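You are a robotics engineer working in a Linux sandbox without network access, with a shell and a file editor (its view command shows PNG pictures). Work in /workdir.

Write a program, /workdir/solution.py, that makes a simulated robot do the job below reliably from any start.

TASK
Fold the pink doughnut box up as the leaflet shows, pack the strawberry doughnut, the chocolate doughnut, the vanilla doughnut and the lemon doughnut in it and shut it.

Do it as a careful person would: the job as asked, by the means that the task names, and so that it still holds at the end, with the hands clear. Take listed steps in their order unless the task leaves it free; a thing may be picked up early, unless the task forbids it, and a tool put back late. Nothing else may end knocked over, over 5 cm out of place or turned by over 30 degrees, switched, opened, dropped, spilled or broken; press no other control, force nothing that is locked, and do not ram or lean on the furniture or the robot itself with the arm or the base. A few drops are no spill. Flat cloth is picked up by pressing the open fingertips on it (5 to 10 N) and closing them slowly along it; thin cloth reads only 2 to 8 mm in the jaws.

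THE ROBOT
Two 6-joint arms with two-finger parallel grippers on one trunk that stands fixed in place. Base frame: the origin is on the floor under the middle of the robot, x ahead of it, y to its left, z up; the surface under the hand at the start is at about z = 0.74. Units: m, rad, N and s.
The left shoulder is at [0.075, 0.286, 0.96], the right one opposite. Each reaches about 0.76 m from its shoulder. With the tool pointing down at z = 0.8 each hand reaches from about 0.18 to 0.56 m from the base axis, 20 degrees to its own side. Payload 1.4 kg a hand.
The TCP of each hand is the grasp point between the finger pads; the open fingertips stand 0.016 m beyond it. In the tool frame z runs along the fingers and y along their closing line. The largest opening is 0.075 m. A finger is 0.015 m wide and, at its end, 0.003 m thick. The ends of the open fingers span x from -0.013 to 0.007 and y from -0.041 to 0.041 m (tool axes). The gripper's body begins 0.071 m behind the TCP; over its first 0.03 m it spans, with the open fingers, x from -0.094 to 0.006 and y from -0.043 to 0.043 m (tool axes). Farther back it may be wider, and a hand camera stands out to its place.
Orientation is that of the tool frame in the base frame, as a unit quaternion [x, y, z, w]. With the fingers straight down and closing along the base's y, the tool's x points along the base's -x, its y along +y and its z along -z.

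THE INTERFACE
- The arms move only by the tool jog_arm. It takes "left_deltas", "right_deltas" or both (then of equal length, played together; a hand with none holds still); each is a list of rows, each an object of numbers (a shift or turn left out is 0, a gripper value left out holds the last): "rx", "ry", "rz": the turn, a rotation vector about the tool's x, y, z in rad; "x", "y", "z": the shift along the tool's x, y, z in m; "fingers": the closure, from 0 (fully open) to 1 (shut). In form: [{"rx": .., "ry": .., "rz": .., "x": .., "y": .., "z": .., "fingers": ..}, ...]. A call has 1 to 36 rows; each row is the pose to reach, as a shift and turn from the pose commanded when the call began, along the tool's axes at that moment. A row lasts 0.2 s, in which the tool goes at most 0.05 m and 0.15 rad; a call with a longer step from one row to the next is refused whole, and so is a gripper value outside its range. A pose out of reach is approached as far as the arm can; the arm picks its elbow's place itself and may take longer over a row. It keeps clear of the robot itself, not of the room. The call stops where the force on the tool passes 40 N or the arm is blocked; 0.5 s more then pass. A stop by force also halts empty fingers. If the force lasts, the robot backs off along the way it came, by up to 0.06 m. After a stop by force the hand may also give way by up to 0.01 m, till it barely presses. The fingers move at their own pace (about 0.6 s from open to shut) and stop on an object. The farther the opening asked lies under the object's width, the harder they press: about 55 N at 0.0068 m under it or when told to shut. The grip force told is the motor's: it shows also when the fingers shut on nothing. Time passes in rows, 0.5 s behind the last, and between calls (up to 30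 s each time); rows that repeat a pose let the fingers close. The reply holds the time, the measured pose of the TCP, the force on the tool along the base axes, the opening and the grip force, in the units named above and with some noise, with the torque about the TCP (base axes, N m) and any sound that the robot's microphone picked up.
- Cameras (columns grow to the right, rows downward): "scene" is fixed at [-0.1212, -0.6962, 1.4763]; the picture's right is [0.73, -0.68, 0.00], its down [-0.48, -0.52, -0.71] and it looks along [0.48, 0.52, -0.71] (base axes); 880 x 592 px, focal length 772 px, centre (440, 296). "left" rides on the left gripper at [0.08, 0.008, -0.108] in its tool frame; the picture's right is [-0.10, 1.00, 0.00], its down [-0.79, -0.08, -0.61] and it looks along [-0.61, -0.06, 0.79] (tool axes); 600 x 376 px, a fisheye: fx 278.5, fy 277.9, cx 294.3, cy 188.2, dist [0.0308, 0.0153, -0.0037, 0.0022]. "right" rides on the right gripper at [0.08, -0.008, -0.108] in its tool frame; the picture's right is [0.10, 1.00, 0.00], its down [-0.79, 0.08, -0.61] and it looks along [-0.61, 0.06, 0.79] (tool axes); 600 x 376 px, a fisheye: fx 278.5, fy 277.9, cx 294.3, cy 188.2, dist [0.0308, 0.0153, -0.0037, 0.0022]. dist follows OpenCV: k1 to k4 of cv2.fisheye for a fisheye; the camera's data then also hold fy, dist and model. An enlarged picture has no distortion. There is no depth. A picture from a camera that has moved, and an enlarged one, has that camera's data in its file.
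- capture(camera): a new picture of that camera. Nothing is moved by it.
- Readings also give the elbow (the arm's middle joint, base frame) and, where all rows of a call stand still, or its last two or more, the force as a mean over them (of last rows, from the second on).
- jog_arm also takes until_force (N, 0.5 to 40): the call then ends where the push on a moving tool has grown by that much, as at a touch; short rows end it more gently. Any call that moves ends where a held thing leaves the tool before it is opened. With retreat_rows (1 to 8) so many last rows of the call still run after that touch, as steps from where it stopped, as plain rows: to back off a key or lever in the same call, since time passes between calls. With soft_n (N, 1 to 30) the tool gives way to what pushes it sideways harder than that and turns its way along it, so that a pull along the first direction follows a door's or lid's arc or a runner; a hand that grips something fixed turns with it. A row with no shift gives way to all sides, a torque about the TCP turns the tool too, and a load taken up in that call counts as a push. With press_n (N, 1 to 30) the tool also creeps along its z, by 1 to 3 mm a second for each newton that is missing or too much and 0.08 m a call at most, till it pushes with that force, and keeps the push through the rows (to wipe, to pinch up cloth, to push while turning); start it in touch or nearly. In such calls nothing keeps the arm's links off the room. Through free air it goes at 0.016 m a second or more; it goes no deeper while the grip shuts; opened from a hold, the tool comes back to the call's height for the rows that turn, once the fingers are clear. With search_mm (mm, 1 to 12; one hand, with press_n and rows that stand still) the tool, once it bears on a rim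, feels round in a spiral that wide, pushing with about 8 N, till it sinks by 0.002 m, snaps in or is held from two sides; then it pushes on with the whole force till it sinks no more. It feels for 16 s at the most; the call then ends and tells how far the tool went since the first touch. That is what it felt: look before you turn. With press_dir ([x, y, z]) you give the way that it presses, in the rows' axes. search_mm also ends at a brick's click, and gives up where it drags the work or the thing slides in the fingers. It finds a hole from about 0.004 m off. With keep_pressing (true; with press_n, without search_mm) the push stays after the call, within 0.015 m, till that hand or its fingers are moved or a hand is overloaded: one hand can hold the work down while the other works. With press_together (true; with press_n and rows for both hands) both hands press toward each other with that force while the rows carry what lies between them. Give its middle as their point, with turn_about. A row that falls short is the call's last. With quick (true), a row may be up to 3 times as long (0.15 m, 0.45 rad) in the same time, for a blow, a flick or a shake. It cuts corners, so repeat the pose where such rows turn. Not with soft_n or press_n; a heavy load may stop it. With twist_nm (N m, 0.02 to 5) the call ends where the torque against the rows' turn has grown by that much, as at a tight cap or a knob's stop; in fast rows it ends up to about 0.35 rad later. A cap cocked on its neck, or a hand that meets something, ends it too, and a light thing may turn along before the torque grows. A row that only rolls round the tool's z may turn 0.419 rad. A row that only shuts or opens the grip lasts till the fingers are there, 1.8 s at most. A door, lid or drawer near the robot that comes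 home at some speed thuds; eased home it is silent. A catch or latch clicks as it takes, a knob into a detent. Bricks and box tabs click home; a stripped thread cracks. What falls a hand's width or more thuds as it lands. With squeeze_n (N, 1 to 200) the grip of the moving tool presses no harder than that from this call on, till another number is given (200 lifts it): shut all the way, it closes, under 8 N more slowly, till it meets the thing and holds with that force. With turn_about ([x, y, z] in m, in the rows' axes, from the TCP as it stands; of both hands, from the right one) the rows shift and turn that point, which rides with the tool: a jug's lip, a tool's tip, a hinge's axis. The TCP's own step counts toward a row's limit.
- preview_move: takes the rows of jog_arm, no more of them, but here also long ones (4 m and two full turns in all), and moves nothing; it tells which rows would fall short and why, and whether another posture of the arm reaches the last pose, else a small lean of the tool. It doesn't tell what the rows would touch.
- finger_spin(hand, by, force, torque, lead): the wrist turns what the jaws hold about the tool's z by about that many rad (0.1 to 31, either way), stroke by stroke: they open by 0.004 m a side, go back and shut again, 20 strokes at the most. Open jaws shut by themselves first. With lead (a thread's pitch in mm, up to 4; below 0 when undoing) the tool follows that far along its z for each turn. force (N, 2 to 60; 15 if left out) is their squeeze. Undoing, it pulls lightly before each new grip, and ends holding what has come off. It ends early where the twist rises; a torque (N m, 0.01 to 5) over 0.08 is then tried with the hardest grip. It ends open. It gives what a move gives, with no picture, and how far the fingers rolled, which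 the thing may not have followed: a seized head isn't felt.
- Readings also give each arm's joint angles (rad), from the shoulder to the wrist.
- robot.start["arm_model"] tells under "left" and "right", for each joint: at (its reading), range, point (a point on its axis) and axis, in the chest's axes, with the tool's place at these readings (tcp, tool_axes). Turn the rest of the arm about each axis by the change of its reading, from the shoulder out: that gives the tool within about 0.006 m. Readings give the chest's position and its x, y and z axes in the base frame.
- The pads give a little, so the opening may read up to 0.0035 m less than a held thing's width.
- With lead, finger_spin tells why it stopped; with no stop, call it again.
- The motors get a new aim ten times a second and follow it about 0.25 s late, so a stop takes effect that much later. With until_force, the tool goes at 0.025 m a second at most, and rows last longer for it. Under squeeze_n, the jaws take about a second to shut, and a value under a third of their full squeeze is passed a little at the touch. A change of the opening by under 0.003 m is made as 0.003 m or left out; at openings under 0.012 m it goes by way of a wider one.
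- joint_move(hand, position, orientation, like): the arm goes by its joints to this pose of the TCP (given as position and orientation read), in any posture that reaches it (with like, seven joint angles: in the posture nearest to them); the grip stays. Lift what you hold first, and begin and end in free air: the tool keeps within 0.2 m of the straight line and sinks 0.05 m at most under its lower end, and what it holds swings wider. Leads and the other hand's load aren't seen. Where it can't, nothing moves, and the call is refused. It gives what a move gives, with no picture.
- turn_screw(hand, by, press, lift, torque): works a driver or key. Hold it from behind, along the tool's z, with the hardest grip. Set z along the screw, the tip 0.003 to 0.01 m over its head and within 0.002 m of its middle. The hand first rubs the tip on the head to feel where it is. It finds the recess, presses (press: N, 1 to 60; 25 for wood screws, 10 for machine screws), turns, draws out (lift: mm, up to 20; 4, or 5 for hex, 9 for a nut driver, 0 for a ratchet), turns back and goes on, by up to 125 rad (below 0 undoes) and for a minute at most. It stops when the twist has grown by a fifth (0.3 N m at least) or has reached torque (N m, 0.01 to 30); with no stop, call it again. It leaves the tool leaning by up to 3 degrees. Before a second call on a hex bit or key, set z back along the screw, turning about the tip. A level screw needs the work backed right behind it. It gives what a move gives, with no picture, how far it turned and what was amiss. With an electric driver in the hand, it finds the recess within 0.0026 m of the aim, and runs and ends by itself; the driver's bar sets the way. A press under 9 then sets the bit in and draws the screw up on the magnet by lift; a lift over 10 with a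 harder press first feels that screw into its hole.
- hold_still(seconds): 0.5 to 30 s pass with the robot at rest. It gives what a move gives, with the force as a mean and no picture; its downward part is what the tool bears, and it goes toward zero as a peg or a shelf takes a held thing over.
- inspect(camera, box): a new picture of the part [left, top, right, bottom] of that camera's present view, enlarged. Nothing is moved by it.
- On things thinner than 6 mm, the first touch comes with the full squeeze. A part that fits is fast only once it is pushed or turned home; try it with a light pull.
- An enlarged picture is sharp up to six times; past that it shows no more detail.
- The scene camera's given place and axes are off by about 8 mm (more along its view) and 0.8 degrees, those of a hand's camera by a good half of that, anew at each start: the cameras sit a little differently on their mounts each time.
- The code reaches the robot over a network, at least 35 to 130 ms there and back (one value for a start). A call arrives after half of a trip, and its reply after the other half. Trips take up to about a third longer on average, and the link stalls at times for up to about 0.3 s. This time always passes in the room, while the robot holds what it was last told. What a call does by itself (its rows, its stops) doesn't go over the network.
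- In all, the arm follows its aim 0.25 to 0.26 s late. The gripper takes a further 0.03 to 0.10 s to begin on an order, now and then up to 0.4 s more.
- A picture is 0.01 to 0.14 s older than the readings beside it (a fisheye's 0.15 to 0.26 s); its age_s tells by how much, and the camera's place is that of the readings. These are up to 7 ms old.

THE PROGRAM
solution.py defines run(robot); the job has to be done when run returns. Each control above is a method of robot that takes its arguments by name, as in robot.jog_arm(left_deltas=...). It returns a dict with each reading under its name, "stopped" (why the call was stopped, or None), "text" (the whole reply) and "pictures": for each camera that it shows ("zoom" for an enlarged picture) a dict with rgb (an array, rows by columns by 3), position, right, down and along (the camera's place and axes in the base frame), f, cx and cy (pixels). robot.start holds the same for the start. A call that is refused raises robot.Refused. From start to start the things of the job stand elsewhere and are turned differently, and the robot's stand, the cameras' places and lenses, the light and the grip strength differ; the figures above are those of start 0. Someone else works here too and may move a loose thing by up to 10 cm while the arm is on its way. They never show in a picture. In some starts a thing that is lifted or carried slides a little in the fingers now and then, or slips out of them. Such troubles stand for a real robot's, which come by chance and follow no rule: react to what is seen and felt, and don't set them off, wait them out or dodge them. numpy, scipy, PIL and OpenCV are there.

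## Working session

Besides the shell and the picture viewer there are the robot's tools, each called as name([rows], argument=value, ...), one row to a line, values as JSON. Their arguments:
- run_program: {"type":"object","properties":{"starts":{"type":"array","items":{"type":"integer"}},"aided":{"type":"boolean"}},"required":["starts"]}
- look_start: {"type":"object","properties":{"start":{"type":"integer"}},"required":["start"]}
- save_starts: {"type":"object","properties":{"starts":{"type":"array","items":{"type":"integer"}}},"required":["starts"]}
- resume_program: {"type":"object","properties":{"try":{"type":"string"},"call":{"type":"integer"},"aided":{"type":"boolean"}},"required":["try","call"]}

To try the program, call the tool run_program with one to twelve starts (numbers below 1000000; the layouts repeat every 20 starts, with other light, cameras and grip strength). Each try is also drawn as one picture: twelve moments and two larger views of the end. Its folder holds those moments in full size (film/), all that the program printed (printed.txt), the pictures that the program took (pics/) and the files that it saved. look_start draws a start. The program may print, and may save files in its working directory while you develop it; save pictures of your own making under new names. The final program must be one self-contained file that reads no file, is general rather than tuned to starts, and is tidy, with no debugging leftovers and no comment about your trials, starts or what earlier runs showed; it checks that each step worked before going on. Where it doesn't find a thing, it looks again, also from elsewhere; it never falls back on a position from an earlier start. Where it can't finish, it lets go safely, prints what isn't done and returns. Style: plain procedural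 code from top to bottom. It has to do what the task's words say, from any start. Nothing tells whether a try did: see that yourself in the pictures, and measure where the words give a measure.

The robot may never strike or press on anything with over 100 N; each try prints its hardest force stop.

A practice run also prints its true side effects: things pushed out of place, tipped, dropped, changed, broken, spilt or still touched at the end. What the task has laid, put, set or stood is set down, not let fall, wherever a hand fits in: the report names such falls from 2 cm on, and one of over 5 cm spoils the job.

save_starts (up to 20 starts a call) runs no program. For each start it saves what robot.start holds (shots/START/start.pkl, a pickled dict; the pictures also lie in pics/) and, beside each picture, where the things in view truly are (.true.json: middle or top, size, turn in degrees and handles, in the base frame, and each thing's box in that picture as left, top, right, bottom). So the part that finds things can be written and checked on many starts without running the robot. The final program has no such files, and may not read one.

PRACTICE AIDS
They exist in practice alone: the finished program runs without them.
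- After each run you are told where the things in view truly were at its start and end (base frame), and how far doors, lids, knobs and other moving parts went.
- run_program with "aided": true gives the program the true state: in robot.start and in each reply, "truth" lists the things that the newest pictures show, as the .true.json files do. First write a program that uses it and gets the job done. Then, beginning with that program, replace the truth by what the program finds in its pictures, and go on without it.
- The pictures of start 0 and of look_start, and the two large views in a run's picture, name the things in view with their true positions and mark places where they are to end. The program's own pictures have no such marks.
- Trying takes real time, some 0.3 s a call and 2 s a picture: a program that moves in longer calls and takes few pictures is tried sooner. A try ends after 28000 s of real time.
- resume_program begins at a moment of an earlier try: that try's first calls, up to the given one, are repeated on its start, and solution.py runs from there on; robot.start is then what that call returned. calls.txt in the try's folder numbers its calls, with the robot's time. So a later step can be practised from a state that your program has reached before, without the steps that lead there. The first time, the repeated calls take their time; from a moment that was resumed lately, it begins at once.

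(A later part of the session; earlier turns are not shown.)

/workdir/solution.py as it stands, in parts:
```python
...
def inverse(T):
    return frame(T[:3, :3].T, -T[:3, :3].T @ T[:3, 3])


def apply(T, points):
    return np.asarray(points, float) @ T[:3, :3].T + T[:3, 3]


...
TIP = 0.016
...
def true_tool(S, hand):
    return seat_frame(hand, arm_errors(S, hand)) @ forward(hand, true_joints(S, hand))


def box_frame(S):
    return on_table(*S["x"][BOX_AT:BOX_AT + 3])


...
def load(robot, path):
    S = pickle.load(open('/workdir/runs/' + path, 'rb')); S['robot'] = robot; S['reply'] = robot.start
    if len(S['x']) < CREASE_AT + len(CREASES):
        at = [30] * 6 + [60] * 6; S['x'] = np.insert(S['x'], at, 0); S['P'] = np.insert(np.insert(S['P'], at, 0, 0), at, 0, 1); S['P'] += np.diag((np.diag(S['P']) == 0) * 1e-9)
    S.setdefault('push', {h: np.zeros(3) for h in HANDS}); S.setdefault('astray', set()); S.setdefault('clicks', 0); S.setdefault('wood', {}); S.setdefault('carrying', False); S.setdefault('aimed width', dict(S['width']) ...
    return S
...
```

```bash
cd /workdir && cat src/b_box.py src/f_fold.py; cat dev/dbg.py | head -150
```

```text
# ---------------------------------------------------------------- the blank
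# Box frame: origin on the table under the floor's middle, y to the front wall, x to the far side.

CARD = 0.003


def make_panels():
    """Each panel: its parent, a point on its crease, the way out from the crease, its flat outline."""
    def mirrored(half):
        return half + [(-x, y) for x, y in half[::-1]]

    table = {
        "floor": (None, (0, 0), (0, 1), mirrored([(91.5, -96.5), (91.5, 96.5)])),
        "front": ("floor", (0, 96.5), (0, 1), mirrored([(90.5, 96.5), (92.3, 101), (92.3, 144.6)])),
        "top": ("front", (0, 144.6), (0, 1), mirrored([(88.3, 144.6), (88.3, 151.3)])),
        "inner": ("top", (0, 151.3), (0, 1), mirrored([(88.4, 151.3), (85.4, 196.2)])),
        "back": ("floor", (0, -96.5), (0, -1), mirrored([(90.8, -144.5), (90.8, -96.5)])),
        "lid": ("back", (0, -144.5), (0, -1), mirrored([(87.3, -326.6), (87.3, -144.5)])),
        "flap": ("lid", (0, -326.6), (0, -1), mirrored([(70.5, -365.8), (81.8, -326.6)])),
    }
    for name, s in (("near", -1), ("far", 1)):
        for part, parent, point, way, outline in (
                ("side", "floor", (91.5, 0), (1, 0), [(91.5, -93.1), (138.9, -93.1), (138.9, 93.1), (91.5, 93.1)]),
                ("front ear", name + " side", (116, 93.1), (0, 1),
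                 [(94.4, 93.1), (137, 93.1), (137, 132.5), (127.1, 152.1), (94.4, 152.1)]),
                ("back ear", name + " side", (116, -93.1), (0, -1),
                 [(94.4, -147.7), (127.2, -147.7), (137, -128), (137, -93.1), (94.4, -93.1)]),
                ("wing", "lid", (87.3, -235), (1, 0),
                 [(87.3, -319.3), (126.6, -303.7), (126.6, -193.5), (118.6, -178), (111.1, -166.2), (102.9, -157.4),
                  (94.4, -151.5), (87.3, -150.2)])):
            table[name + " " + part] = (parent, (s * point[0], point[1]), (s * way[0], way[1]),
                                        [(s * x, y) for x, y in outline][::s])
    return {name: {"parent": parent, "point": np.r_[np.array(point) / 1000, CARD / 2], "way": np.r_[way, 0.0],
                   "axis": np.cross(np.r_[way, 0.0], UP), "outline": np.array(outline, float) / 1000}
            for name, (parent, point, way, outline) in table.items()}


PANELS = make_panels()
TABS = [np.array([(s * 67.6, 196.2), (s * 65.9, 199.1), (s * 34.5, 199.1), (s * 32.8, 196.2)][::s]) / 1000
        for s in (-1, 1)]
PIECES = [(name, panel["outline"]) for name, panel in PANELS.items()] + [("inner", tab) for tab in TABS]
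SLOTS = [np.array([(s * 31.9, 87.8), (s * 68.5, 87.8), (s * 68.5, 92), (s * 31.9, 92)][::s]) / 1000 for s in (-1, 1)]


def panel_frames(angles):
    """For each panel the motion from its flat place to its folded one, in the box frame."""
    frames = {"floor": np.eye(4)}
    for name, panel in PANELS.items():
        if panel["parent"]:
            frames[name] = frames[panel["parent"]] @ swing(panel["point"], panel["axis"], angles.get(name, 0.0))
    return frames


# ---------------------------------------------------------------- folding a panel that lies on the table
# A crease keeps only a part of the angle at which it is held for some seconds, so each fold goes well past its mark.

CREASE_TIME, CREASE_TORQUE = 5.0, 0.22


def kept(degrees):
    """The angle to which a crease springs back from this one."""
    return max(0.0, 0.68 * (degrees - 17))


def panel_length(name):
    """How far the middle of a panel's free edge lies from its crease."""
    return {"side": 0.0474, "inner": 0.0449, "flap": 0.0392}[name.split()[-1]]


def straddle_pose(H, side, inner, width, tilt, height=CARD / 2):
    """Jaws across the crease of frame H, the inner pad's tip so far out from it, the hand's top tilted inward."""
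    R = folded(tilt)[:3, :3]
    return H @ tool_pose((inner, 0, height) + R[:, 0] * width / 2, -R[:, 2], (0, side, 0))


def straddle_push(H, down, inward, arm=0.0, lift=0.0):
    """A push down at `arm` inward of the fingertips' middle, one inward, and a torque that folds."""
    return np.r_[-down * UP - inward * H[:3, 0], -(arm * down + lift) * H[:3, 1]]


def about_crease(H, T, degrees):
    return H @ folded(degrees) @ inverse(H) @ T


def present_side(S, H):
    """Which way along the crease the right hand's camera stands."""
    return 1 if true_tool(S, "right")[:3, 0] @ H[:3, 1] > 0 else -1


def best_side(S, H):
    """Which way along the crease the hand's camera has to stand for the arm to be at ease."""
    def ease(side):
        poses = [straddle_pose(H, side, 0, 0.05, tilt) for tilt in (0, 20, 35)]
        room = min(min(readings_for(S, "right", T)[1], 0.3 + 10 * body_gap(S, "right", T)) for T in poses)
        return min(room, 0.3) + 0.05 * (side == present_side(S, H))
    return max((1, -1), key=ease)


def widest_turn(S, H, T, most, push):
    """How far, up to `most`, the right hand can turn about the crease while it pushes."""
    for degrees in np.arange(most, 20, -2):
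        q, room = readings_for(S, "right", about_crease(H, T, degrees))
        if room > 0.04 and room_at(q + push_torques("right", q, push) / STIFFNESS) > 0.03:
            return degrees
    return 20.0


def hover_at(S, name):
    """Bring the right hand over a crease and look at it from there."""
    for _ in range(3):
        H = crease_frame(S, name)
        there = travel(S, "right", straddle_pose(H, best_side(S, H), -0.02, 0.07, 0, 0.065), 0.07, height=0.065)
        box_may_have_moved(S, 0.003)
        seen = look(S, "right")
        compare(S, 'hover')  #dev
        if not seen:
            look(S, "scene")
        elif there and np.linalg.norm(crease_frame(S, name)[:3, 3] - H[:3, 3]) < 0.015:
            return True
    return False


def land(S, T, width):
    """Set the right hand's fingertips down lightly."""
    return (glide(S, "right", shifted(T, 0.012 * UP), width)
            and follow(S, "right", between(true_tool(S, "right"), T, 2) + [T], pushes=[0 * UP, 0 * UP, -5 * UP]))


def bite(S, name, most):
    """Press one fingertip into the crease, close the other on the panel's edge, and turn both about the crease."""
    H, angle = crease_frame(S, name), degrees_of(S, name)
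    side, flat = present_side(S, H), angle < 6
    edge = apply(folded(angle), (panel_length(name), 0, -CARD / 2))[0]
    inner, tilt, share = (0.001, -3.6, 0.7) if flat else (-0.001, -2.0, 1.0)
    width = edge - inner
    if not (land(S, straddle_pose(H, side, inner - 0.008, width + 0.012, 0.85 * tilt), width + 0.012)
            and follow(S, "right", [straddle_pose(H, side, inner - 0.002, width, tilt)] * 3,
                       (width + 0.006, width), pushes=[-5 * UP] * 3, rest=0)):
        return withdraw(S, "right")
    middle = tip_of(inverse(H) @ true_tool(S, "right"))[0]
    H = H @ frame(p=(middle + S["width"]["right"] / 2 - edge - 0.001, 0, 0))
    T = straddle_pose(H, side, inner, width, tilt)
    pressing = [straddle_push(H, down, inward, share * width / 2) for down, inward in ((12, 0), (28, 0), (28, 6))]
    if follow(S, "right", [T] * 6, [width] * 4 + [width - 0.004], pushes=pressing + pressing[-1:] * 3, rest=0):
        trace(S, 'shut', name)  #dev
        turns = np.linspace(0, widest_turn(S, H, T, most, -20 * UP), 7)[1:]
        pushes = [straddle_push(H, 28 - d / 5, 6 - d / 8, width / 2 * np.cos(np.radians(d)), CREASE_TORQUE) for d in turns]
        if follow(S, "right", [about_crease(H, T, d) for d in turns], pushes=pushes, rest=0):
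            trace(S, 'turned %.0f' % turns[-1], name)  #dev
            wait(S, CREASE_TIME - 1)
            trace(S, 'held', name)  #dev
        expect_crease(S, name, kept(angle + turns[-1]), 10)
    withdraw(S, "right", width + np.array([-0.004, -0.004, 0.003, 0.009, 0.015]))


def raise_edge(S, name, degrees, most=44):
    """Bite till the panel stays at least so far up."""
    for _ in range(7):
        if not hover_at(S, name):
            return False
        if degrees_of(S, name) >= degrees:
            return True
        if name == "near side" and S["x"][BOX_AT] < 0.345:
            return False
        bite(S, name, most)
    return False


def clamp(S, name):
    """Close the jaws on the faces of a panel that stands part way up, well clear of its crease."""
    H, angle = crease_frame(S, name), degrees_of(S, name)
    side, tilt = present_side(S, H), -np.clip(54 - angle, 0, 18)
    poses, widths = [], []
    for degrees, play in [(angle, 0.009)] + [(d, 0.0) for d in np.linspace(angle, 90 + tilt, 4)]:
        inner, edge = apply(folded(degrees), [(0.02, 0, CARD / 2), (panel_length(name), 0, -CARD / 2)])
        widths.append((edge - inner) @ folded(tilt)[:3, 0] + 2 * play)
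        poses.append(straddle_pose(H, side, inner[0] - play, widths[-1], tilt, inner[2]))
    done = (glide(S, "right", poses[0] @ frame(p=(0, 0, -0.03)), widths[0], rest=0) and glide(S, "right", poses[0])
            and follow(S, "right", poses[1:], widths[1:-1] + [0.0], rest=4))
    trace(S, 'clamped', name)  #dev
    return done and 0.0012 < S["width"]["right"] < 0.005


def note_held_box(S, name):
    """The upright panel lies between the jaws: move the estimate of the box there."""
    H = crease_frame(S, name)
    T = inverse(H) @ true_tool(S, "right")
    tip = tip_of(T)
    S["x"][BOX_AT:BOX_AT + 2] += (tip[0] - tip[2] * T[0, 2] / T[2, 2]) * H[:2, 0]
    box_may_have_moved(S, 0.003)


def sliding(T, end):
    """Frames that lead slowly from T to the end."""
    v = untwist(inverse(T) @ end)
    return between(T, end, int(max(np.linalg.norm(v[:3]) / 0.012, np.linalg.norm(v[3:]) / 0.04)) + 2)


def note_box_moved(S, motion):
    B = motion @ box_frame(S)
    S["x"][BOX_AT:BOX_AT + 3] = B[0, 3], B[1, 3], np.arctan2(B[1, 0], B[0, 0])
    box_may_have_moved(S, 0.004)


def drag_box(S, goal):
    """Slide the box, held by a side, to this place and turn."""
    T = true_tool(S, "right")
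    poses = sliding(T, on_table(*goal) @ inverse(box_frame(S)) @ T)
    if follow(S, "right", poses, pushes=[-3 * UP] * len(poses), rest=2):
        lead(S, "right", poses[-1:] * 4, 0.0, most=6)
    note_box_moved(S, true_tool(S, "right") @ inverse(T))


def overfold_side(S, name):
    """Turn the held side far inward, let its crease set, and bring it back upright."""
    def tilt():
        return np.degrees(np.arcsin(true_tool(S, "right")[:3, 2] @ H[:3, 0]))

    H = crease_frame(S, name)
    held = inverse(H) @ true_tool(S, "right")
    T = straddle_pose(H, np.sign(held[1, 0]), -CARD / 2, CARD, 0, np.clip(tip_of(held)[2], 0.017, 0.025))
    push = straddle_push(H, 3, 0, lift=CREASE_TORQUE)
    turns = np.linspace(tilt(), widest_turn(S, H, T, 53, push), 11)
    if follow(S, "right", [about_crease(H, T, d) for d in turns], pushes=[push] * 11):
        trace(S, 'over %.0f' % turns[-1], name)  #dev
        wait(S, CREASE_TIME + 2)
    expect_crease(S, name, kept(88 + tilt()), 6)
    follow(S, "right", [about_crease(H, T, d) for d in np.linspace(0.9 * tilt(), -4, 9)])


def fold_side(S, name, goal):
    """Fold a side up, and use it as the handle by which the box is brought to the goal."""
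    for attempt in range(6):
        if not raise_edge(S, name, 33):
            return False
        stands = degrees_of(S, name) > 76 - 1.5 * attempt
        if stands and np.linalg.norm(S["x"][BOX_AT:BOX_AT + 2] - goal[:2]) < 0.012 + 0.002 * attempt:
            return True
        if clamp(S, name):
            note_held_box(S, name)
            drag_box(S, goal)
            if not stands:
                overfold_side(S, name)
                note_held_box(S, name)
            follow(S, "right", [true_tool(S, "right")] * 2, (0.01, 0.02), rest=0)
            withdraw(S, "right")
        else:
            expect_crease(S, name, degrees_of(S, name) + 5, 10)
            withdraw(S, "right", 0.05)
    return False


def fold_sides(S):
    """Fold both sides up, and bring the blank square before the robot and clear of the tray.
    A blank that lies near is first pushed off by its far side, turned a little to spare what stands behind it."""
    y = min(-0.18, S["tray"][:, 1].min() - 0.234)
    for _ in range(3):
        x = S["x"][BOX_AT]
        plan = [("far side", (0.368, y, -0.08)), ("near side", (0.36, y, -0.02))]
        if x >= 0.355:
            plan = [(name, (min(x, 0.37), y, 0.0)) for name in ("near side", "far side")]
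        if all(fold_side(S, name, goal) for name, goal in plan):
            return True
    return False


# ---- dev helpers
import pickle
np.set_printoptions(precision=1, suppress=True, linewidth=200)
def keep(S, name='S'):
    print('ALERTS', ALERTS)
    pickle.dump({k: v for k, v in S.items() if k not in ('robot', 'reply', 'dbg', 'dbg2')}, open(name + '.pkl', 'wb'))
def truth(S, r=None):
    r = r or S['robot'].capture(camera='scene')
    d = {}
    for t in r.get('truth', []):
        n = t['name'].replace('pink doughnut box', '').strip() or 'box'
        n = n.replace('right', 'near').replace('left', 'far').replace(' wall', '').replace('wall ', '').replace('lid ', '')
        d[n] = t
    return d
def tell(S, label='', r=None):
    d = truth(S, r)
    b = d.get('box')
    print('%.0f' % S['reply']['time'], label, {k: v['now'] for k, v in d.items() if abs(v.get('now', 0)) > 0.5},
          (b['centre'], round((b['yaw'] + 360) % 360 - 180, 1), b['tilt']) if b else '')
    return d
def snap(S, point=(0, 0, 0.03), half=0.13):
    c = S.setdefault('scene0', {k: v for k, v in S['robot'].start['pictures']['scene'].items() if k != 'rgb'}) if 'scene0' not in S else S['scene0']
    P = apply(inverse(camera_frame(c)), apply(box_frame(S), point)); u, v = project(c, P); h = c['f'] * half / P[2]
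    return S['robot'].inspect(camera='scene', box=[int(max(0, u - 1.486 * h)), int(max(0, v - h)), int(min(880, u + 1.486 * h)), int(min(592, v + h))])
def tip(S, hand, spot=(0, 0, TIP)):
    return 1000 * apply(inverse(box_frame(S)) @ true_tool(S, hand), spot)
def BP(S, point, fingers, front, spot=(0.0, 0.0, TIP)):
    return box_frame(S) @ tool_pose(np.array(point) / 1000, fingers, front, spot)
def lean(degrees, toward):
    """finger direction when the hand's top leans toward this horizontal direction"""
    a = np.radians(degrees)
    return -np.cos(a) * UP - np.sin(a) * unit(np.r_[toward, 0.0])
def init_truth(S):
    t = truth(S, S['robot'].start)['box']
    for k, (v, s) in enumerate(zip((*t['centre'][:2], np.radians((t['yaw'] + 360) % 360 - 180)), (0.01, 0.01, 0.03))):
        expect(S, BOX_AT + k, v, s)
PARK = {'left': np.array([-0.3, 0.1, 1.5, 1.4, 0, 0]), 'right': np.array([-0.3, 0.1, 1.5, 1.4, 0, 0])}
def calibrate(S):
    for h in HANDS:
        print(h, share_found(fit_box(S, h, S['robot'].start['pictures'][h], 40)))
    print('scene', share_found(fit_box(S, 'scene', S['robot'].start['pictures']['scene'], 28)))
    for h, s in (('left', 1), ('right', -1)):
        o = 'left' if h == 'right' else 'right'
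        swing_arms(S, {o: PARK[o]})
        for k, (p, f, x) in enumerate((((0, 60 * s, 130), lean(20, (0, s)), (-1, 0, 0)), ((-30, 60 * s, 90), lean(30, (-1, s)), (0, s, 0)), ((20, 40 * s, 80), lean(30, (.3, s)), (.7, s, 0)), ((-60, 40 * s, 70), lean(25, (-1, s * .5)), (-1, -.2 * s, 0)))):
            q, room = backward(h, BP(S, p, f, x))
            if room < 0.05:
                print('no reach', h, k); continue
            swing_arms(S, {h: q}, {h: 0.075 if k < 3 else 0.0}); learn_friction(S, h)
            before = tip(S, h)
            print(h, k, 'miss', before - p, '%.2f' % share_found(fit_box(S, h, take(S, h), 28)), tip(S, h) - before, fit_fingertips(S, h) if k in (1, 3) else '')
        print(arm_errors(S, h)[:12] * 1000, S['drag'][h] * [[1000], [1]])
    print(S['x'][BOX_AT:BOX_AT + 3] * 1000)
def load(robot, path):
    S = pickle.load(open('/workdir/runs/' + path, 'rb')); S['robot'] = robot; S['reply'] = robot.start
    if len(S['x']) < CREASE_AT + len(CREASES):
        at = [30] * 6 + [60] * 6; S['x'] = np.insert(S['x'], at, 0); S['P'] = np.insert(np.insert(S['P'], at, 0, 0), at, 0, 1); S['P'] += np.diag((np.diag(S['P']) == 0) * 1e-9)
    S.setdefault('push', {h: np.zeros(3) for h in HANDS}); S.setdefault('astray', set()); S.setdefault('clicks', 0); S.setdefault('wood', {}); S.setdefault('carrying', False); S.setdefault('aimed width', dict(S['width']))
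    return S
def cal2(S):
    S['scene0'] = {k: v for k, v in S['robot'].start['pictures']['scene'].items() if k != 'rgb'}
    calibrate(S)
LOG = []; ALERTS = []
_note = note_readings
def note_readings(S, reply):
    _note(S, reply)
    if 'short' in reply.get('text', ''): print('TEXT', [l[:5] + l[52:170] for l in reply['text'].split('\n') if 'short' in l]); ALERTS.append('%.0f short' % reply['time'])
    if reply.get('stopped'): ALERTS.append('%.0f %s' % (reply['time'], reply['stopped'][:70]))
    if len(S['aim']) == 2:
        LOG.append({'reply': {k: v for k, v in reply.items() if k not in ('pictures', 'text')}, **{k: {h: np.copy(S[k][h]) for h in HANDS} for k in ('aim', 'q', 'way', 'push')}, 'x': S['x'].copy()})
        pickle.dump(LOG, open('log.pkl', 'wb'))
def wrench(S, h):
    q = S['q'][h]; T, points, axes = arm_chain(h, q)
    J = np.c_[np.cross(axes, apply(T, (0, 0, TIP)) - points), axes]
    return np.linalg.solve(J, STIFFNESS * (S['aim'][h] - q))
def swing_arms(S, goals, widths=None):
    for h, q in goals.items(): travel(S, h, forward(h, q), widths and widths[h])
def trace(S, label, name=None, hand='right'):
    d = truth(S, S['reply']); b = d.get('box'); out = ['%.0f' % S['reply']['time'], label]
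    if name:
        w = S['width'][hand]; T = inverse(crease_frame(S, name)) @ true_tool(S, hand)
        out += ['w %.1f' % (w * 1000), S['reply'][hand + '_gripper_force'], 1000 * apply(T, (0, 0, TIP)), S['reply'][hand + '_wrist_force'], d[name]['now'] if name in d else '?']
    if b: out += [1000 * (np.array(b['centre'][:2]) - S['x'][BOX_AT:BOX_AT + 2]), '%.0f' % ((b['yaw'] + 360) % 360 - 180 - np.degrees(S['x'][BOX_AT + 2]))]
    print(*out)
def compare(S, label=''):
    d = truth(S, S['reply']); b = d.get('box')
    print('%.0f' % S['reply']['time'], label, S.get('share'), ' '.join('%s %.0f/%.0f' % (k, degrees_of(S, k), v['now']) for k, v in d.items() if k in CREASES and (abs(v['now'] - degrees_of(S, k)) > 2.5 or k in label)),
          S['x'][BOX_AT:BOX_AT + 2] * 1000, '%.1f' % np.degrees(S['x'][BOX_AT + 2]), (b['centre'][:2], (b['yaw'] + 360) % 360 - 180) if b else '')
def _blob():
    B = [(0.082, 0, -0.113, 0.026), (0.05, 0, -0.12, 0.014), (0.02, 0, -0.12, 0.014)]
    B += [(x, y, -0.09, 0.02) for x in (-0.075, -0.044, -0.013) for y in (-0.04, -0.013, 0.013, 0.04)]
    B += [(-0.044, 0, z, 0.036) for z in (-0.12, -0.145, -0.17, -0.195)]
    return np.array(B)
BLOB = _blob()
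def spheres(hand, q, w):
    T, points, axes = arm_chain(hand, q)
    F = [(x, s * (w / 2 + r), z, r) for s in (1, -1) for z, r, xs in ((0.013, 0.002, (0.003, -0.011)), (0.0, 0.003, (0.002, -0.012, -0.024)), (-0.015, 0.005, (0, -0.018, -0.036)), (-0.035, 0.008, (-0.003, -0.027, -0.052)), (-0.055, 0.012, (-0.007, -0.037, -0.067))) for x in xs]
    B = np.r_[BLOB, F]
    arm = [np.r_[a + t * (b - a), r] for a, b, r in zip(points[1:4], points[2:5], (0.066, 0.056, 0.042)) for t in np.linspace(0, 1, 8)]
    return np.r_[np.c_[apply(T, B[:, :3]), B[:, 3]], arm]
def clearance(qs, ws):
    A, B = (spheres(h, qs[h], ws[h]) for h in HANDS)
    D = np.linalg.norm(A[:, None, :3] - B[None, :, :3], axis=2) - A[:, None, 3] - B[None, :, 3]
    return D.min(), np.unravel_index(D.argmin(), D.shape)
_play = play
def play(S, aims, widths=None, **options):
    n = max(len(r) for r in aims.values())
    c = min(clearance({h: (aims[h][min(k, len(aims[h]) - 1)] if h in aims else S['q'][h]) + arm_errors(S, h)[:6] for h in HANDS}, S['width']) for k in range(n))
    if c[0] < 0.005: print('CLEARANCE %.0f' % (1000 * c[0]), [int(i) for i in c[1]])
    return _play(S, aims, widths, **options)
def ftrace(S, label):
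    d = truth(S); b = d.get('box'); T = inverse(box_frame(S)) @ true_tool(S, 'left'); w = S['width']['left']
    tips = sorted([1000 * apply(T, (0.005, k * w / 2, TIP))[1:] for k in (1, -1)], key=lambda p: p[0])
    print(label, *tips, S['reply']['left_gripper_force'], [round(d[k]['now']) if k in d else '?' for k in ('front', 'top', 'inner')], 1000 * (np.array(b['centre'][:2]) - S['x'][BOX_AT:BOX_AT + 2]), (b['yaw'] + 360) % 360 - 180, b['tilt'])
def load_at(robot, run):
    """state of an earlier run at the moment from which this one resumes"""
    S = load(robot, run + '/S.pkl')
    L = pickle.load(open('/workdir/runs/' + run + '/log.pkl', 'rb'))
    e = min(L, key=lambda e: abs(e['reply']['time'] - robot.start['time']))
    print('resumed at', e['reply']['time'], robot.start['time'])
    for k in ('aim', 'q', 'way', 'push'): S[k] = {h: np.copy(e[k][h]) for h in HANDS}
    S['x'] = e['x'].copy(); S['width'] = {h: e['reply'][h + '_grip_width'] for h in HANDS}; S['astray'] = set()
    return S
def noise(S):
    return [l[:200] for l in S['reply']['text'].split('\n') if not l.startswith(('left', 'right', 'chest', 'time', 'stops'))]
def set_truth(S, doubt=3):
    d = truth(S)
    for k, v in d.items():
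        if k in CREASES: expect_crease(S, k, v['now'], doubt)
    b = d['box']
    for k, (v, s) in enumerate(zip((*b['centre'][:2], np.radians((b['yaw'] + 360) % 360 - 180)), (0.003, 0.003, 0.02))):
        expect(S, BOX_AT + k, v, s)
def angles(S, label='', names=('front', 'top', 'inner')):
    said = noise(S); d = truth(S); b = d.get('box')
    print('%.0f' % S['reply']['time'], label, [d[k]['now'] if k in d else '?' for k in names], 1000 * (np.array(b['centre'][:2]) - S['x'][BOX_AT:BOX_AT + 2]) if b else '', b and b['tilt'], *said)
def sweets(S, label, hand, middle):
    r = S['reply']; d = truth(S); D = [v for k, v in d.items() if k.endswith(' doughnut')]
    v = min(D, key=lambda v: np.linalg.norm(np.array(v['centre'][:2]) - middle)) if D else None
    print('%.0f' % r['time'], label, 'w %.1f' % (1000 * S['width'][hand]), r[hand + '_gripper_force'], 'tip', 1000 * (tip_of(true_tool(S, hand)) - np.r_[middle, TABLE]), *([v['name'][:4], 1000 * (np.array(v['centre']) - np.r_[middle, TABLE]), v['tilt']] if v else []))

class Counted:
    def __init__(self, robot, n=0): self.__dict__.update(r=robot, n=n)
    def __getattr__(self, name):
        f = getattr(self.r, name)
        if name in ('start', 'Refused'): return f
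        def call(**k):
            self.__dict__['n'] += 1
            return f(**k)
```

```bash
cd /workdir && cat > a.py <<'EOF'
import sys; sys.path.insert(0,'/workdir')
from solution import *
def track(run, t0, t1):
    L = pickle.load(open('/workdir/runs/%s/log.pkl'%run,'rb'))
    S = pickle.load(open('/workdir/runs/%s/S.pkl'%run,'rb'))
    print(run); last=-1
    for e in L:
        t = e['reply']['time']; r = e['reply']
        if t0 < t < t1 and t-last>0.3:
            last=t
            for k in ('aim', 'q', 'way', 'push'): S[k] = e[k]
            S['x'] = e['x']
            T = inverse(box_frame(S)) @ true_tool(S,'left'); w = r['left_grip_width']
            tips = sorted([1000 * apply(T, (0.005, k * w / 2, TIP))[1:] for k in (1, -1)], key=lambda p: p[0])
            print('%.1f'%t, tips[0].round().astype(int), tips[1].round().astype(int), 'push', e['push']['left'][:3].round().astype(int), 'F', np.round(r['left_wrist_force']).astype(int))
track(sys.argv[1], float(sys.argv[2]), float(sys.argv[3]))
EOF
cp a.py dev/sweep.py
python3 a.py 068_start8 481 508; python3 a.py 068_start8 543 570;  python3 a.py 066_start12 413 440
```

```text
068_start8
482.8 [208   2] [208   2] push [0 0 0] F [-3  2  2]
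483.7 [195   6] [195   6] push [0 0 0] F [-3  2  2]
484.6 [183   5] [183   5] push [0 0 0] F [-3  2  2]
485.5 [181   5] [181   5] push [ 0 -1 -1] F [ 0  1 -2]
486.5 [179  10] [179  10] push [0 0 0] F [ 0  0 -2]
487.4 [178  18] [178  18] push [0 0 1] F [-1  0 -3]
488.3 [174  28] [174  28] push [0 0 1] F [ 0  1 -2]
489.3 [169  39] [169  39] push [0 0 2] F [ 0  0 -3]
490.2 [167  44] [167  44] push [0 0 2] F [ 1  1 -3]
491.1 [162  52] [162  52] push [ 0 -1  2] F [-1  3 -4]
491.9 [155  63] [155  63] push [ 0 -2  2] F [-1  2 -3]
493.4 [134  82] [139  78] push [ 1 -3  2] F [ 0  0 -2]
494.8 [133  82] [140  76] push [ 0 -1  1] F [-3  3  1]
496.2 [124  83] [136  73] push [ 0 -1  0] F [-4  3  1]
497.1 [119  84] [136  69] push [ 0 -1  0] F [-4  2  1]
498.0 [111  83] [133  65] push [ 0 -1  0] F [-4  4  1]
499.4 [99 84] [126  62] push [ 0 -1 -1] F [-3  3  1]
500.8 [93 83] [124  57] push [ 0 -1 -1] F [-2  3  0]
501.7 [86 83] [122  53] push [0 0 0] F [-5  3  1]
502.6 [79 79] [119  47] push [ 0 -1 -1] F [-3  5  2]
503.7 [73 76] [115  41] push [ 0 -1 -1] F [-3  4  1]
504.6 [70 72] [112  36] push [ 0 -1 -1] F [-4  4  0]
505.5 [67 65] [109  30] push [ 0 -1 -1] F [-4  3  1]
506.4 [61 58] [105  25] push [ 0 -2 -1] F [-1  1 -2]
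507.3 [62 52] [106  23] push [ 0 -1  0] F [ 0  0 -2]
068_start8
543.2 [206  35] [206  35] push [0 0 0] F [0 1 2]
545.1 [207   5] [207   5] push [0 0 0] F [1 1 1]
546.0 [196   5] [196   5] push [0 0 0] F [-3  1  2]
546.9 [182   6] [182   6] push [ 0 -1  0] F [-3  2  1]
547.8 [181   7] [181   7] push [ 0 -1 -1] F [-2  1 -2]
548.6 [180  10] [180  10] push [ 0 -1  0] F [ 0  0 -3]
549.5 [176  20] [176  20] push [ 0 -1  0] F [-1  1 -4]
550.5 [173  29] [173  29] push [0 0 1] F [-1  1 -3]
551.4 [170  37] [170  37] push [0 0 1] F [ 0  1 -4]
552.2 [167  44] [167  44] push [0 0 2] F [ 0  2 -4]
553.2 [162  52] [162  52] push [ 0 -1  2] F [ 0  2 -4]
554.0 [154  62] [154  62] push [ 0 -2  2] F [ 0  2 -3]
555.5 [143  72] [148  68] push [ 0 -2  2] F [ 0  2 -3]
556.8 [135  81] [142  74] push [ 0 -3  1] F [-1  4 -2]
558.2 [128  86] [140  75] push [ 0 -2  1] F [-3  5  1]
559.7 [119  88] [136  74] push [ 0 -3  0] F [-4  6  2]
561.1 [114  81] [136  63] push [ 0 -3 -1] F [-4  6  1]
562.0 [102  87] [129  64] push [ 0 -4 -1] F [-4  6  2]
562.9 [95 84] [127  57] push [ 0 -4 -2] F [-4  7  2]
564.3 [84 83] [121  53] push [ 0 -5 -2] F [-3  7  2]
565.8 [82 80] [121  48] push [ 0 -5 -2] F [-4  7  3]
567.1 [71 86] [113  51] push [ 0 -6 -2] F [-4  8  5]
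568.0 [68 87] [109  51] push [ 1 -7 -3] F [-3  8  9]
568.9 [52 90] [92 53] push [ 1 -8 -5] F [-5  7  9]
066_start12
414.5 [-346   22] [-346   22] push [0 0 0] F [1 1 2]
415.4 [-341   20] [-341   20] push [0 0 0] F [-3  2  2]
416.2 [-345   20] [-345   20] push [0 0 0] F [-3  3  1]
417.1 [-345   22] [-345   22] push [ 0 -2 -1] F [ 0  2 -3]
417.9 [-345   29] [-345   29] push [ 0 -2 -1] F [ 0  2 -3]
418.7 [-345   39] [-345   39] push [ 0 -2  0] F [-1  2 -3]
419.7 [-345   50] [-345   50] push [ 0 -2  0] F [ 0  1 -4]
420.5 [-345   57] [-345   57] push [ 0 -2  1] F [ 2  1 -4]
421.3 [-345   66] [-345   66] push [ 0 -2  1] F [ 1  2 -4]
422.2 [-343   72] [-343   72] push [-1 -2  1] F [ 0  1 -2]
423.0 [-343   81] [-343   81] push [ 0 -2  1] F [ 0  2 -3]
424.3 [-342   85] [-342   89] push [ 0 -3  1] F [ 1  3 -3]
425.6 [-342   88] [-342   95] push [ 0 -3  1] F [-2  3  0]
426.4 [-342   88] [-342   99] push [ 0 -3  0] F [-3  5  0]
427.7 [-342   88] [-342  103] push [ 0 -4 -1] F [-4  5  1]
429.0 [-344   85] [-344  103] push [ 1 -4 -1] F [-3  5  2]
430.3 [-343   81] [-343  104] push [ 1 -3 -2] F [-4  5  2]
431.6 [-343   78] [-343  105] push [ 1 -4 -2] F [-4  3  2]
433.0 [-343   74] [-343  106] push [ 1 -3 -2] F [-3  5  3]
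433.8 [-344   70] [-344  104] push [ 1 -3 -2] F [-3  4  4]
435.1 [-345   63] [-344  100] push [ 1 -3 -3] F [-4  3  4]
435.9 [-345   60] [-344   97] push [ 0 -2 -3] F [-4  4  5]
436.7 [-346   56] [-345   94] push [ 0 -1 -4] F [-2  2  5]
437.6 [-346   50] [-345   85] push [ 0 -1 -5] F [-1  3  4]
438.9 [-346   45] [-345   75] push [ 0  1 -4] F [ 2 -1  2]
```

```bash
cd /workdir && ls runs/068_start8/pics | tail -32; cat src/g_ears.py
```

```text
302_scene.json
302_scene.png
305_right.json
305_right.png
309_right.json
309_right.png
314_left.json
314_left.png
342_scene.json
342_scene.png
344_scene.json
344_scene.png
346_scene.json
346_scene.png
348_scene.json
348_scene.png
351_right.json
351_right.png
355_right.json
355_right.png
356_scene.json
356_scene.png
358_right.json
358_right.png
359_scene.json
359_scene.png
361_right.json
361_right.png
362_scene.json
362_scene.png
363_scene.json
363_scene.png


# ---------------------------------------------------------------- holding the box down, and folding the ears

def leaning(degrees, toward):
    """The fingers' direction when the hand's top leans so far toward this level direction."""
    return -np.cos(np.radians(degrees)) * UP - np.sin(np.radians(degrees)) * unit(np.r_[toward[:2], 0.0])


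def hold_down(S, hand, T, width, force):
    """Press the fingertips on the card, and leave them so."""
    return any(travel(S, hand, shifted(T, 0.02 * UP), width)
               and follow(S, hand, between(true_tool(S, hand), T, 4) + [T] * 2,
                          pushes=-np.outer((0, 0, 0, 0.3, 0.7, 1), most * UP))
               for most in (force, 0.85 * force, 0.7 * force))


def end_grip(S, name, side, degrees):
    """Jaws on an ear's faces from above; the hand's camera stands beyond its end (side 1) or its crease (-1)."""
    F = crease_frame(S, name, degrees)
    down = -np.sign(F[2, 1])
    return F @ tool_pose((0.037 + 0.01 * side, -0.003 * down, 0), (0, down, 0), (side, 0, 0))


def roll_ear(S, name, side):
    """Take an ear from above, turn it far inward, let its crease set, and let go of it square to its side."""
    turns = np.linspace(degrees_of(S, name), 154, 21)
    T = end_grip(S, name, side, turns[0])
    if (glide(S, "right", T @ frame(p=(0, 0, -0.025)), rest=0) and glide(S, "right", T, rest=1)
            and follow(S, "right", [T] * 2, PINCH) and S["width"]["right"] > 0.0012):
        trace(S, 'gripped', name)  #dev
        if follow(S, "right", [end_grip(S, name, side, d) for d in turns]):
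            trace(S, 'rolled', name)  #dev
            wait(S, CREASE_TIME)
            follow(S, "right", [end_grip(S, name, side, d) for d in np.linspace(turns[-1], 90, 9)], rest=0)
        expect_crease(S, name, 88, 8)
    follow(S, "right", [true_tool(S, "right")] * 2, 0.016, rest=0)
    withdraw(S, "right", distance=0.045)


def fold_ear(S, name):
    """Roll an ear till it is seen to stay in."""
    for _ in range(5):
        now = degrees_of(S, name)
        side = max((1, -1), key=lambda side: min(readings_for(S, "right", end_grip(S, name, side, d))[1]
                                                 for d in np.linspace(now, 154, 12)))
        travel(S, "right", shifted(end_grip(S, name, side, now), 0.04 * UP), 0.024, height=0.075)
        box_may_have_moved(S, 0.002)
        expect_crease(S, name, now, 8)
        seen = look(S, "right", name)
        compare(S, name)  #dev
        if not seen:
            look(S, "scene", name)
        elif degrees_of(S, name) > 76:
            return True
        else:
            roll_ear(S, name, side)
    return False


def fold_ears(S):
    """Fold the four ears in, while the left hand holds the blank by its front end."""
    park(S, "right", 0.1)
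    calibrate_arm(S, "left", S["x"][BOX_AT:BOX_AT + 2] + (0, 0.08))
    for side, first in (("far", -0.07), ("near", 0.04)):
        for x in first + np.arange(0, 0.05, 0.005):
            T = box_frame(S) @ tool_pose((x, 0.178, CARD), leaning(42, (0, 1)), (-1, 0, 0))
            if body_gap(S, "left", T) > 0.006:
                break
        if not (hold_down(S, "left", T, 0.0, 12) and fold_ear(S, side + " back ear") and fold_ear(S, side + " front ear")):
            return False
        travel(S, "right", shifted(end_grip(S, "near back ear", -1, 0), 0.04 * UP), 0.024, height=0.075)
        withdraw(S, "left")
    return park(S, "left", 0.1)
```

```bash
cd /workdir && grep -n "lead(S" src/*.py && sed -n 1,14p src_1000/h_front.py && sed -n 150,200p dev/dbg.py && cat src/c_model.py | sed -n 60,164p
```

```text
src/c_model.py:113:def load_and_lead(S, hand):
src/c_model.py:121:    return S["q"][hand] + joint_errors(arm_errors(S, hand), *load_and_lead(S, hand))
src/d_see.py:132:    load, lead = load_and_lead(S, camera)
src/e_move.py:133:def lead(S, hand, poses, widths, most=16):
src/f_fold.py:159:        lead(S, "right", poses[-1:] * 4, 0.0, most=6)
src/h_front.py:44:            and lead(S, "left", [front_pose(S, *station) for station in stations], stations[:, 2] / 1000)
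src/h_front.py:90:    lead(S, "left", poses, 0.02, most=8)
src/i_lid.py:88:    lead(S, "right", [behind_box(S, *station) for station in BACK_SWEEP[:3]], 0.0, most=6)
src/i_lid.py:91:    lead(S, "right", [behind_box(S, *station) for station in BACK_SWEEP[[3, 4, 5, 6, 7, 7]]], 0.0, most=11)
src/k_shut.py:45:            and lead(S, "right", [on_lid(S, *station) for station in halved(LID_CLOSING)], 0.0, most=6)
src/k_shut.py:61:    if not (see_lid(S, 85, 67) and lead(S, "right", [on_lid(S, *station) for station in LID_HOVER], 0.0, most=7)
src/k_shut.py:68:    lead(S, "left", poses, 0.0, most=4.5)
src/k_shut.py:81:        lead(S, "right", [on_lid(S, *station) for station in np.r_[LID_HOVER[::-1], LID_CLOSING[-1:]]], 0.0, most=3)


# ---------------------------------------------------------------- the front wall

# The left hand's way over the front wall: its inner fingertip's y and z and its opening in mm, and its lean in degrees.
SWEEP = np.array([(206, 4, 0, 40), (186, 4, 0, 40), (184, 17, 0, 40), (179, 35, 0, 40), (168, 52, 0, 40),
                  (153, 65, 0, 40), (137, 74, 10, 40), (120, 80, 22, 40), (101, 84, 35, 40), (84, 83, 47, 40),
                  (73, 76, 55, 40), (66, 66, 56, 40), (62, 55, 53, 32)], float)
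# And on down, astride the wall, with the downward push in N.
CATCH = np.array([(63, 43, 46, 24, 6), (65, 31, 39, 17, 9), (68, 21, 34, 12, 12), (75, 15, 26, 10, 12)], float)
DESCENT = np.array([(76, 8, 24, 0, 13), (78, 4, 22, 0, 15), (83, 4, 16, 0, 11), (86, 4, 12.5, 0, 8)], float)


def front_pose(S, y, z, width, lean):
            return f(**k)
        return call
ALL = ('near side', 'far side', 'near back ear', 'far back ear', 'near front ear', 'far front ear', 'front', 'top', 'inner', 'back', 'lid', 'near wing', 'far wing', 'flap')
def drive(robot, path=None, first=None, last=99, prepare=None):
    import traceback, time
    if path:
        S = load(robot, path); first = S['next'] if first is None else first
        S['robot'] = Counted(robot, S.get('calls', 0))
    else:
        S = new_state(robot); first = 0; S['robot'] = Counted(robot)
        S['scene0'] = {k: v for k, v in robot.start['pictures']['scene'].items() if k != 'rgb'}
    if prepare: prepare(S)
    summary = []
    for k, (words, step) in enumerate(STEPS):
        if k < first or k > last: continue
        t0 = time.process_time()
        try: done = step(S)
        except Exception: traceback.print_exc(); print(traceback.format_exc()[-600:]); done = False
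        angles(S, 'STEP %d %s' % (k, done), ALL)
        wait(S, 0.5)
        S['next'], S['calls'] = k + 1, S['robot'].n
        summary.append('%d:%s@%d/%.0fs/cpu%.0f' % (k, 'ok' if done else 'FAILED', S['calls'], S['reply']['time'], time.process_time() - t0))
        pickle.dump({k: v for k, v in S.items() if k not in ('robot', 'reply', 'dbg', 'dbg2')}, open('S%d.pkl' % (k + 1), 'wb'))
        if not done: break
    else:
        if last >= len(STEPS) - 1:
            clear_hands(S); angles(S, 'END', ALL); snap(S, (0, 0, 0.03), 0.13)
    keep(S); print(*summary)
SHUT = ('back', 'lid', 'flap', 'near wing', 'far wing')
    for hand in HANDS:
        q = joints_read(reply, hand)
        T, points, axes = arm_chain(hand, q)
        J = np.c_[np.cross(axes, T[:3, 3] - points) / 0.0002, axes / 0.0015].T
        miss = np.r_[(reply[hand + "_position"] - T[:3, 3]) / 0.0002,
                     untwist(tool_read(reply, hand) @ inverse(T))[3:] / 0.0015]
        S["q"][hand] = q + np.linalg.solve(J.T @ J + np.eye(6) / 0.0015 ** 2, J.T @ miss)
        S["width"][hand] = reply[hand + "_grip_width"]


def push_torques(hand, q, push):
    """The torques about the joints of a push: a force at the fingertips' middle, and maybe a torque."""
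    T, points, axes = arm_chain(hand, q)
    torque = push[3:] if len(push) > 3 else 0.0
    return np.sum(axes * (np.cross(tip_of(T) - points, push[:3]) + torque), axis=1)


def weight_torques(hand, q):
    T, points, axes = arm_chain(hand, q)
    centres = np.array([(points[1] + points[2]) / 2, (points[2] + points[3]) / 2, 0.3 * points[3] + 0.7 * points[4],
                        apply(T, (-0.044, 0, -0.16)), apply(T, (-0.04, 0, -0.085))])
    weights = 9.81 * np.array([1.2, 1.0, 0.45, 0.4, 0.55])
    arms = np.einsum("jk,jlk->jl", axes, np.cross(centres[None] - points[:, None], -UP))
    return np.sum(arms * weights * (np.arange(2, 7)[None] > np.arange(6)[:, None]), axis=1)


def joint_errors(errors, load, lead):
    """How far the links lie from the motors' readings, under this load and with the aim leading by so much."""
    return (errors[:6] + errors[12:18] * load + errors[18:24] * np.tanh(load / 0.05)
            + errors[24:30] * np.tanh(lead / 0.005))


def arm_errors(S, hand):
    return S["x"][ARM_AT[hand]]


def seat_frame(hand, errors):
    """How far the whole arm sits from where the readings have it."""
    return frame(p=ARM_BASE[hand]) @ twist(errors[30:]) @ frame(p=-ARM_BASE[hand])


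def readings_for(S, hand, T):
    """The joint readings at a true frame of the tool, and the room left to the nearest limit."""
    errors = arm_errors(S, hand)
    return backward(hand, inverse(seat_frame(hand, errors)) @ T, errors[:6])


def links_for(S, hand, T):
    """The links' angles that come nearest to a true frame of the tool."""
    errors = arm_errors(S, hand)
    return joints_for(hand, inverse(seat_frame(hand, errors)) @ T, errors[:6])


def load_and_lead(S, hand):
    """The torques on the joints, and how far the aims lead beyond what the hand's push takes."""
    q = S["q"][hand]
    torques = push_torques(hand, q, S["push"][hand])
    return weight_torques(hand, q) - torques, S["aim"][hand] - q - torques / STIFFNESS


def true_joints(S, hand):
    return S["q"][hand] + joint_errors(arm_errors(S, hand), *load_and_lead(S, hand))


def true_tool(S, hand):
    return seat_frame(hand, arm_errors(S, hand)) @ forward(hand, true_joints(S, hand))


def box_frame(S):
    return on_table(*S["x"][BOX_AT:BOX_AT + 3])


def crease_angles(S):
    return dict(zip(CREASES, S["x"][CREASE_AT:]))


def expect(S, index, value, doubt):
    """Replace what is known of one number by a guess."""
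    S["x"][index] = value
    S["P"][index, :] = S["P"][:, index] = 0.0
    S["P"][index, index] = doubt ** 2


def expect_crease(S, name, degrees, doubt):
    expect(S, CREASE_AT + CREASES.index(name), np.radians(degrees), np.radians(doubt))


def box_may_have_moved(S, shift):
    for k, doubt in enumerate((shift, shift, 6 * shift)):
        S["P"][BOX_AT + k, BOX_AT + k] += doubt ** 2


def crease_frame(S, name, degrees=0.0):
    """The frame of a panel when folded so far: origin on its crease, x out along it, z off its inner face."""
    panel = PANELS[name]
    flat = frame(np.column_stack([panel["way"], -panel["axis"], UP]), panel["point"])
    return box_frame(S) @ panel_frames(crease_angles(S))[panel["parent"]] @ flat @ folded(degrees)


def folded(degrees):
    return frame(turn((0, -1, 0), np.radians(degrees)))


def degrees_of(S, name):
    return np.degrees(crease_angles(S)[name])
```

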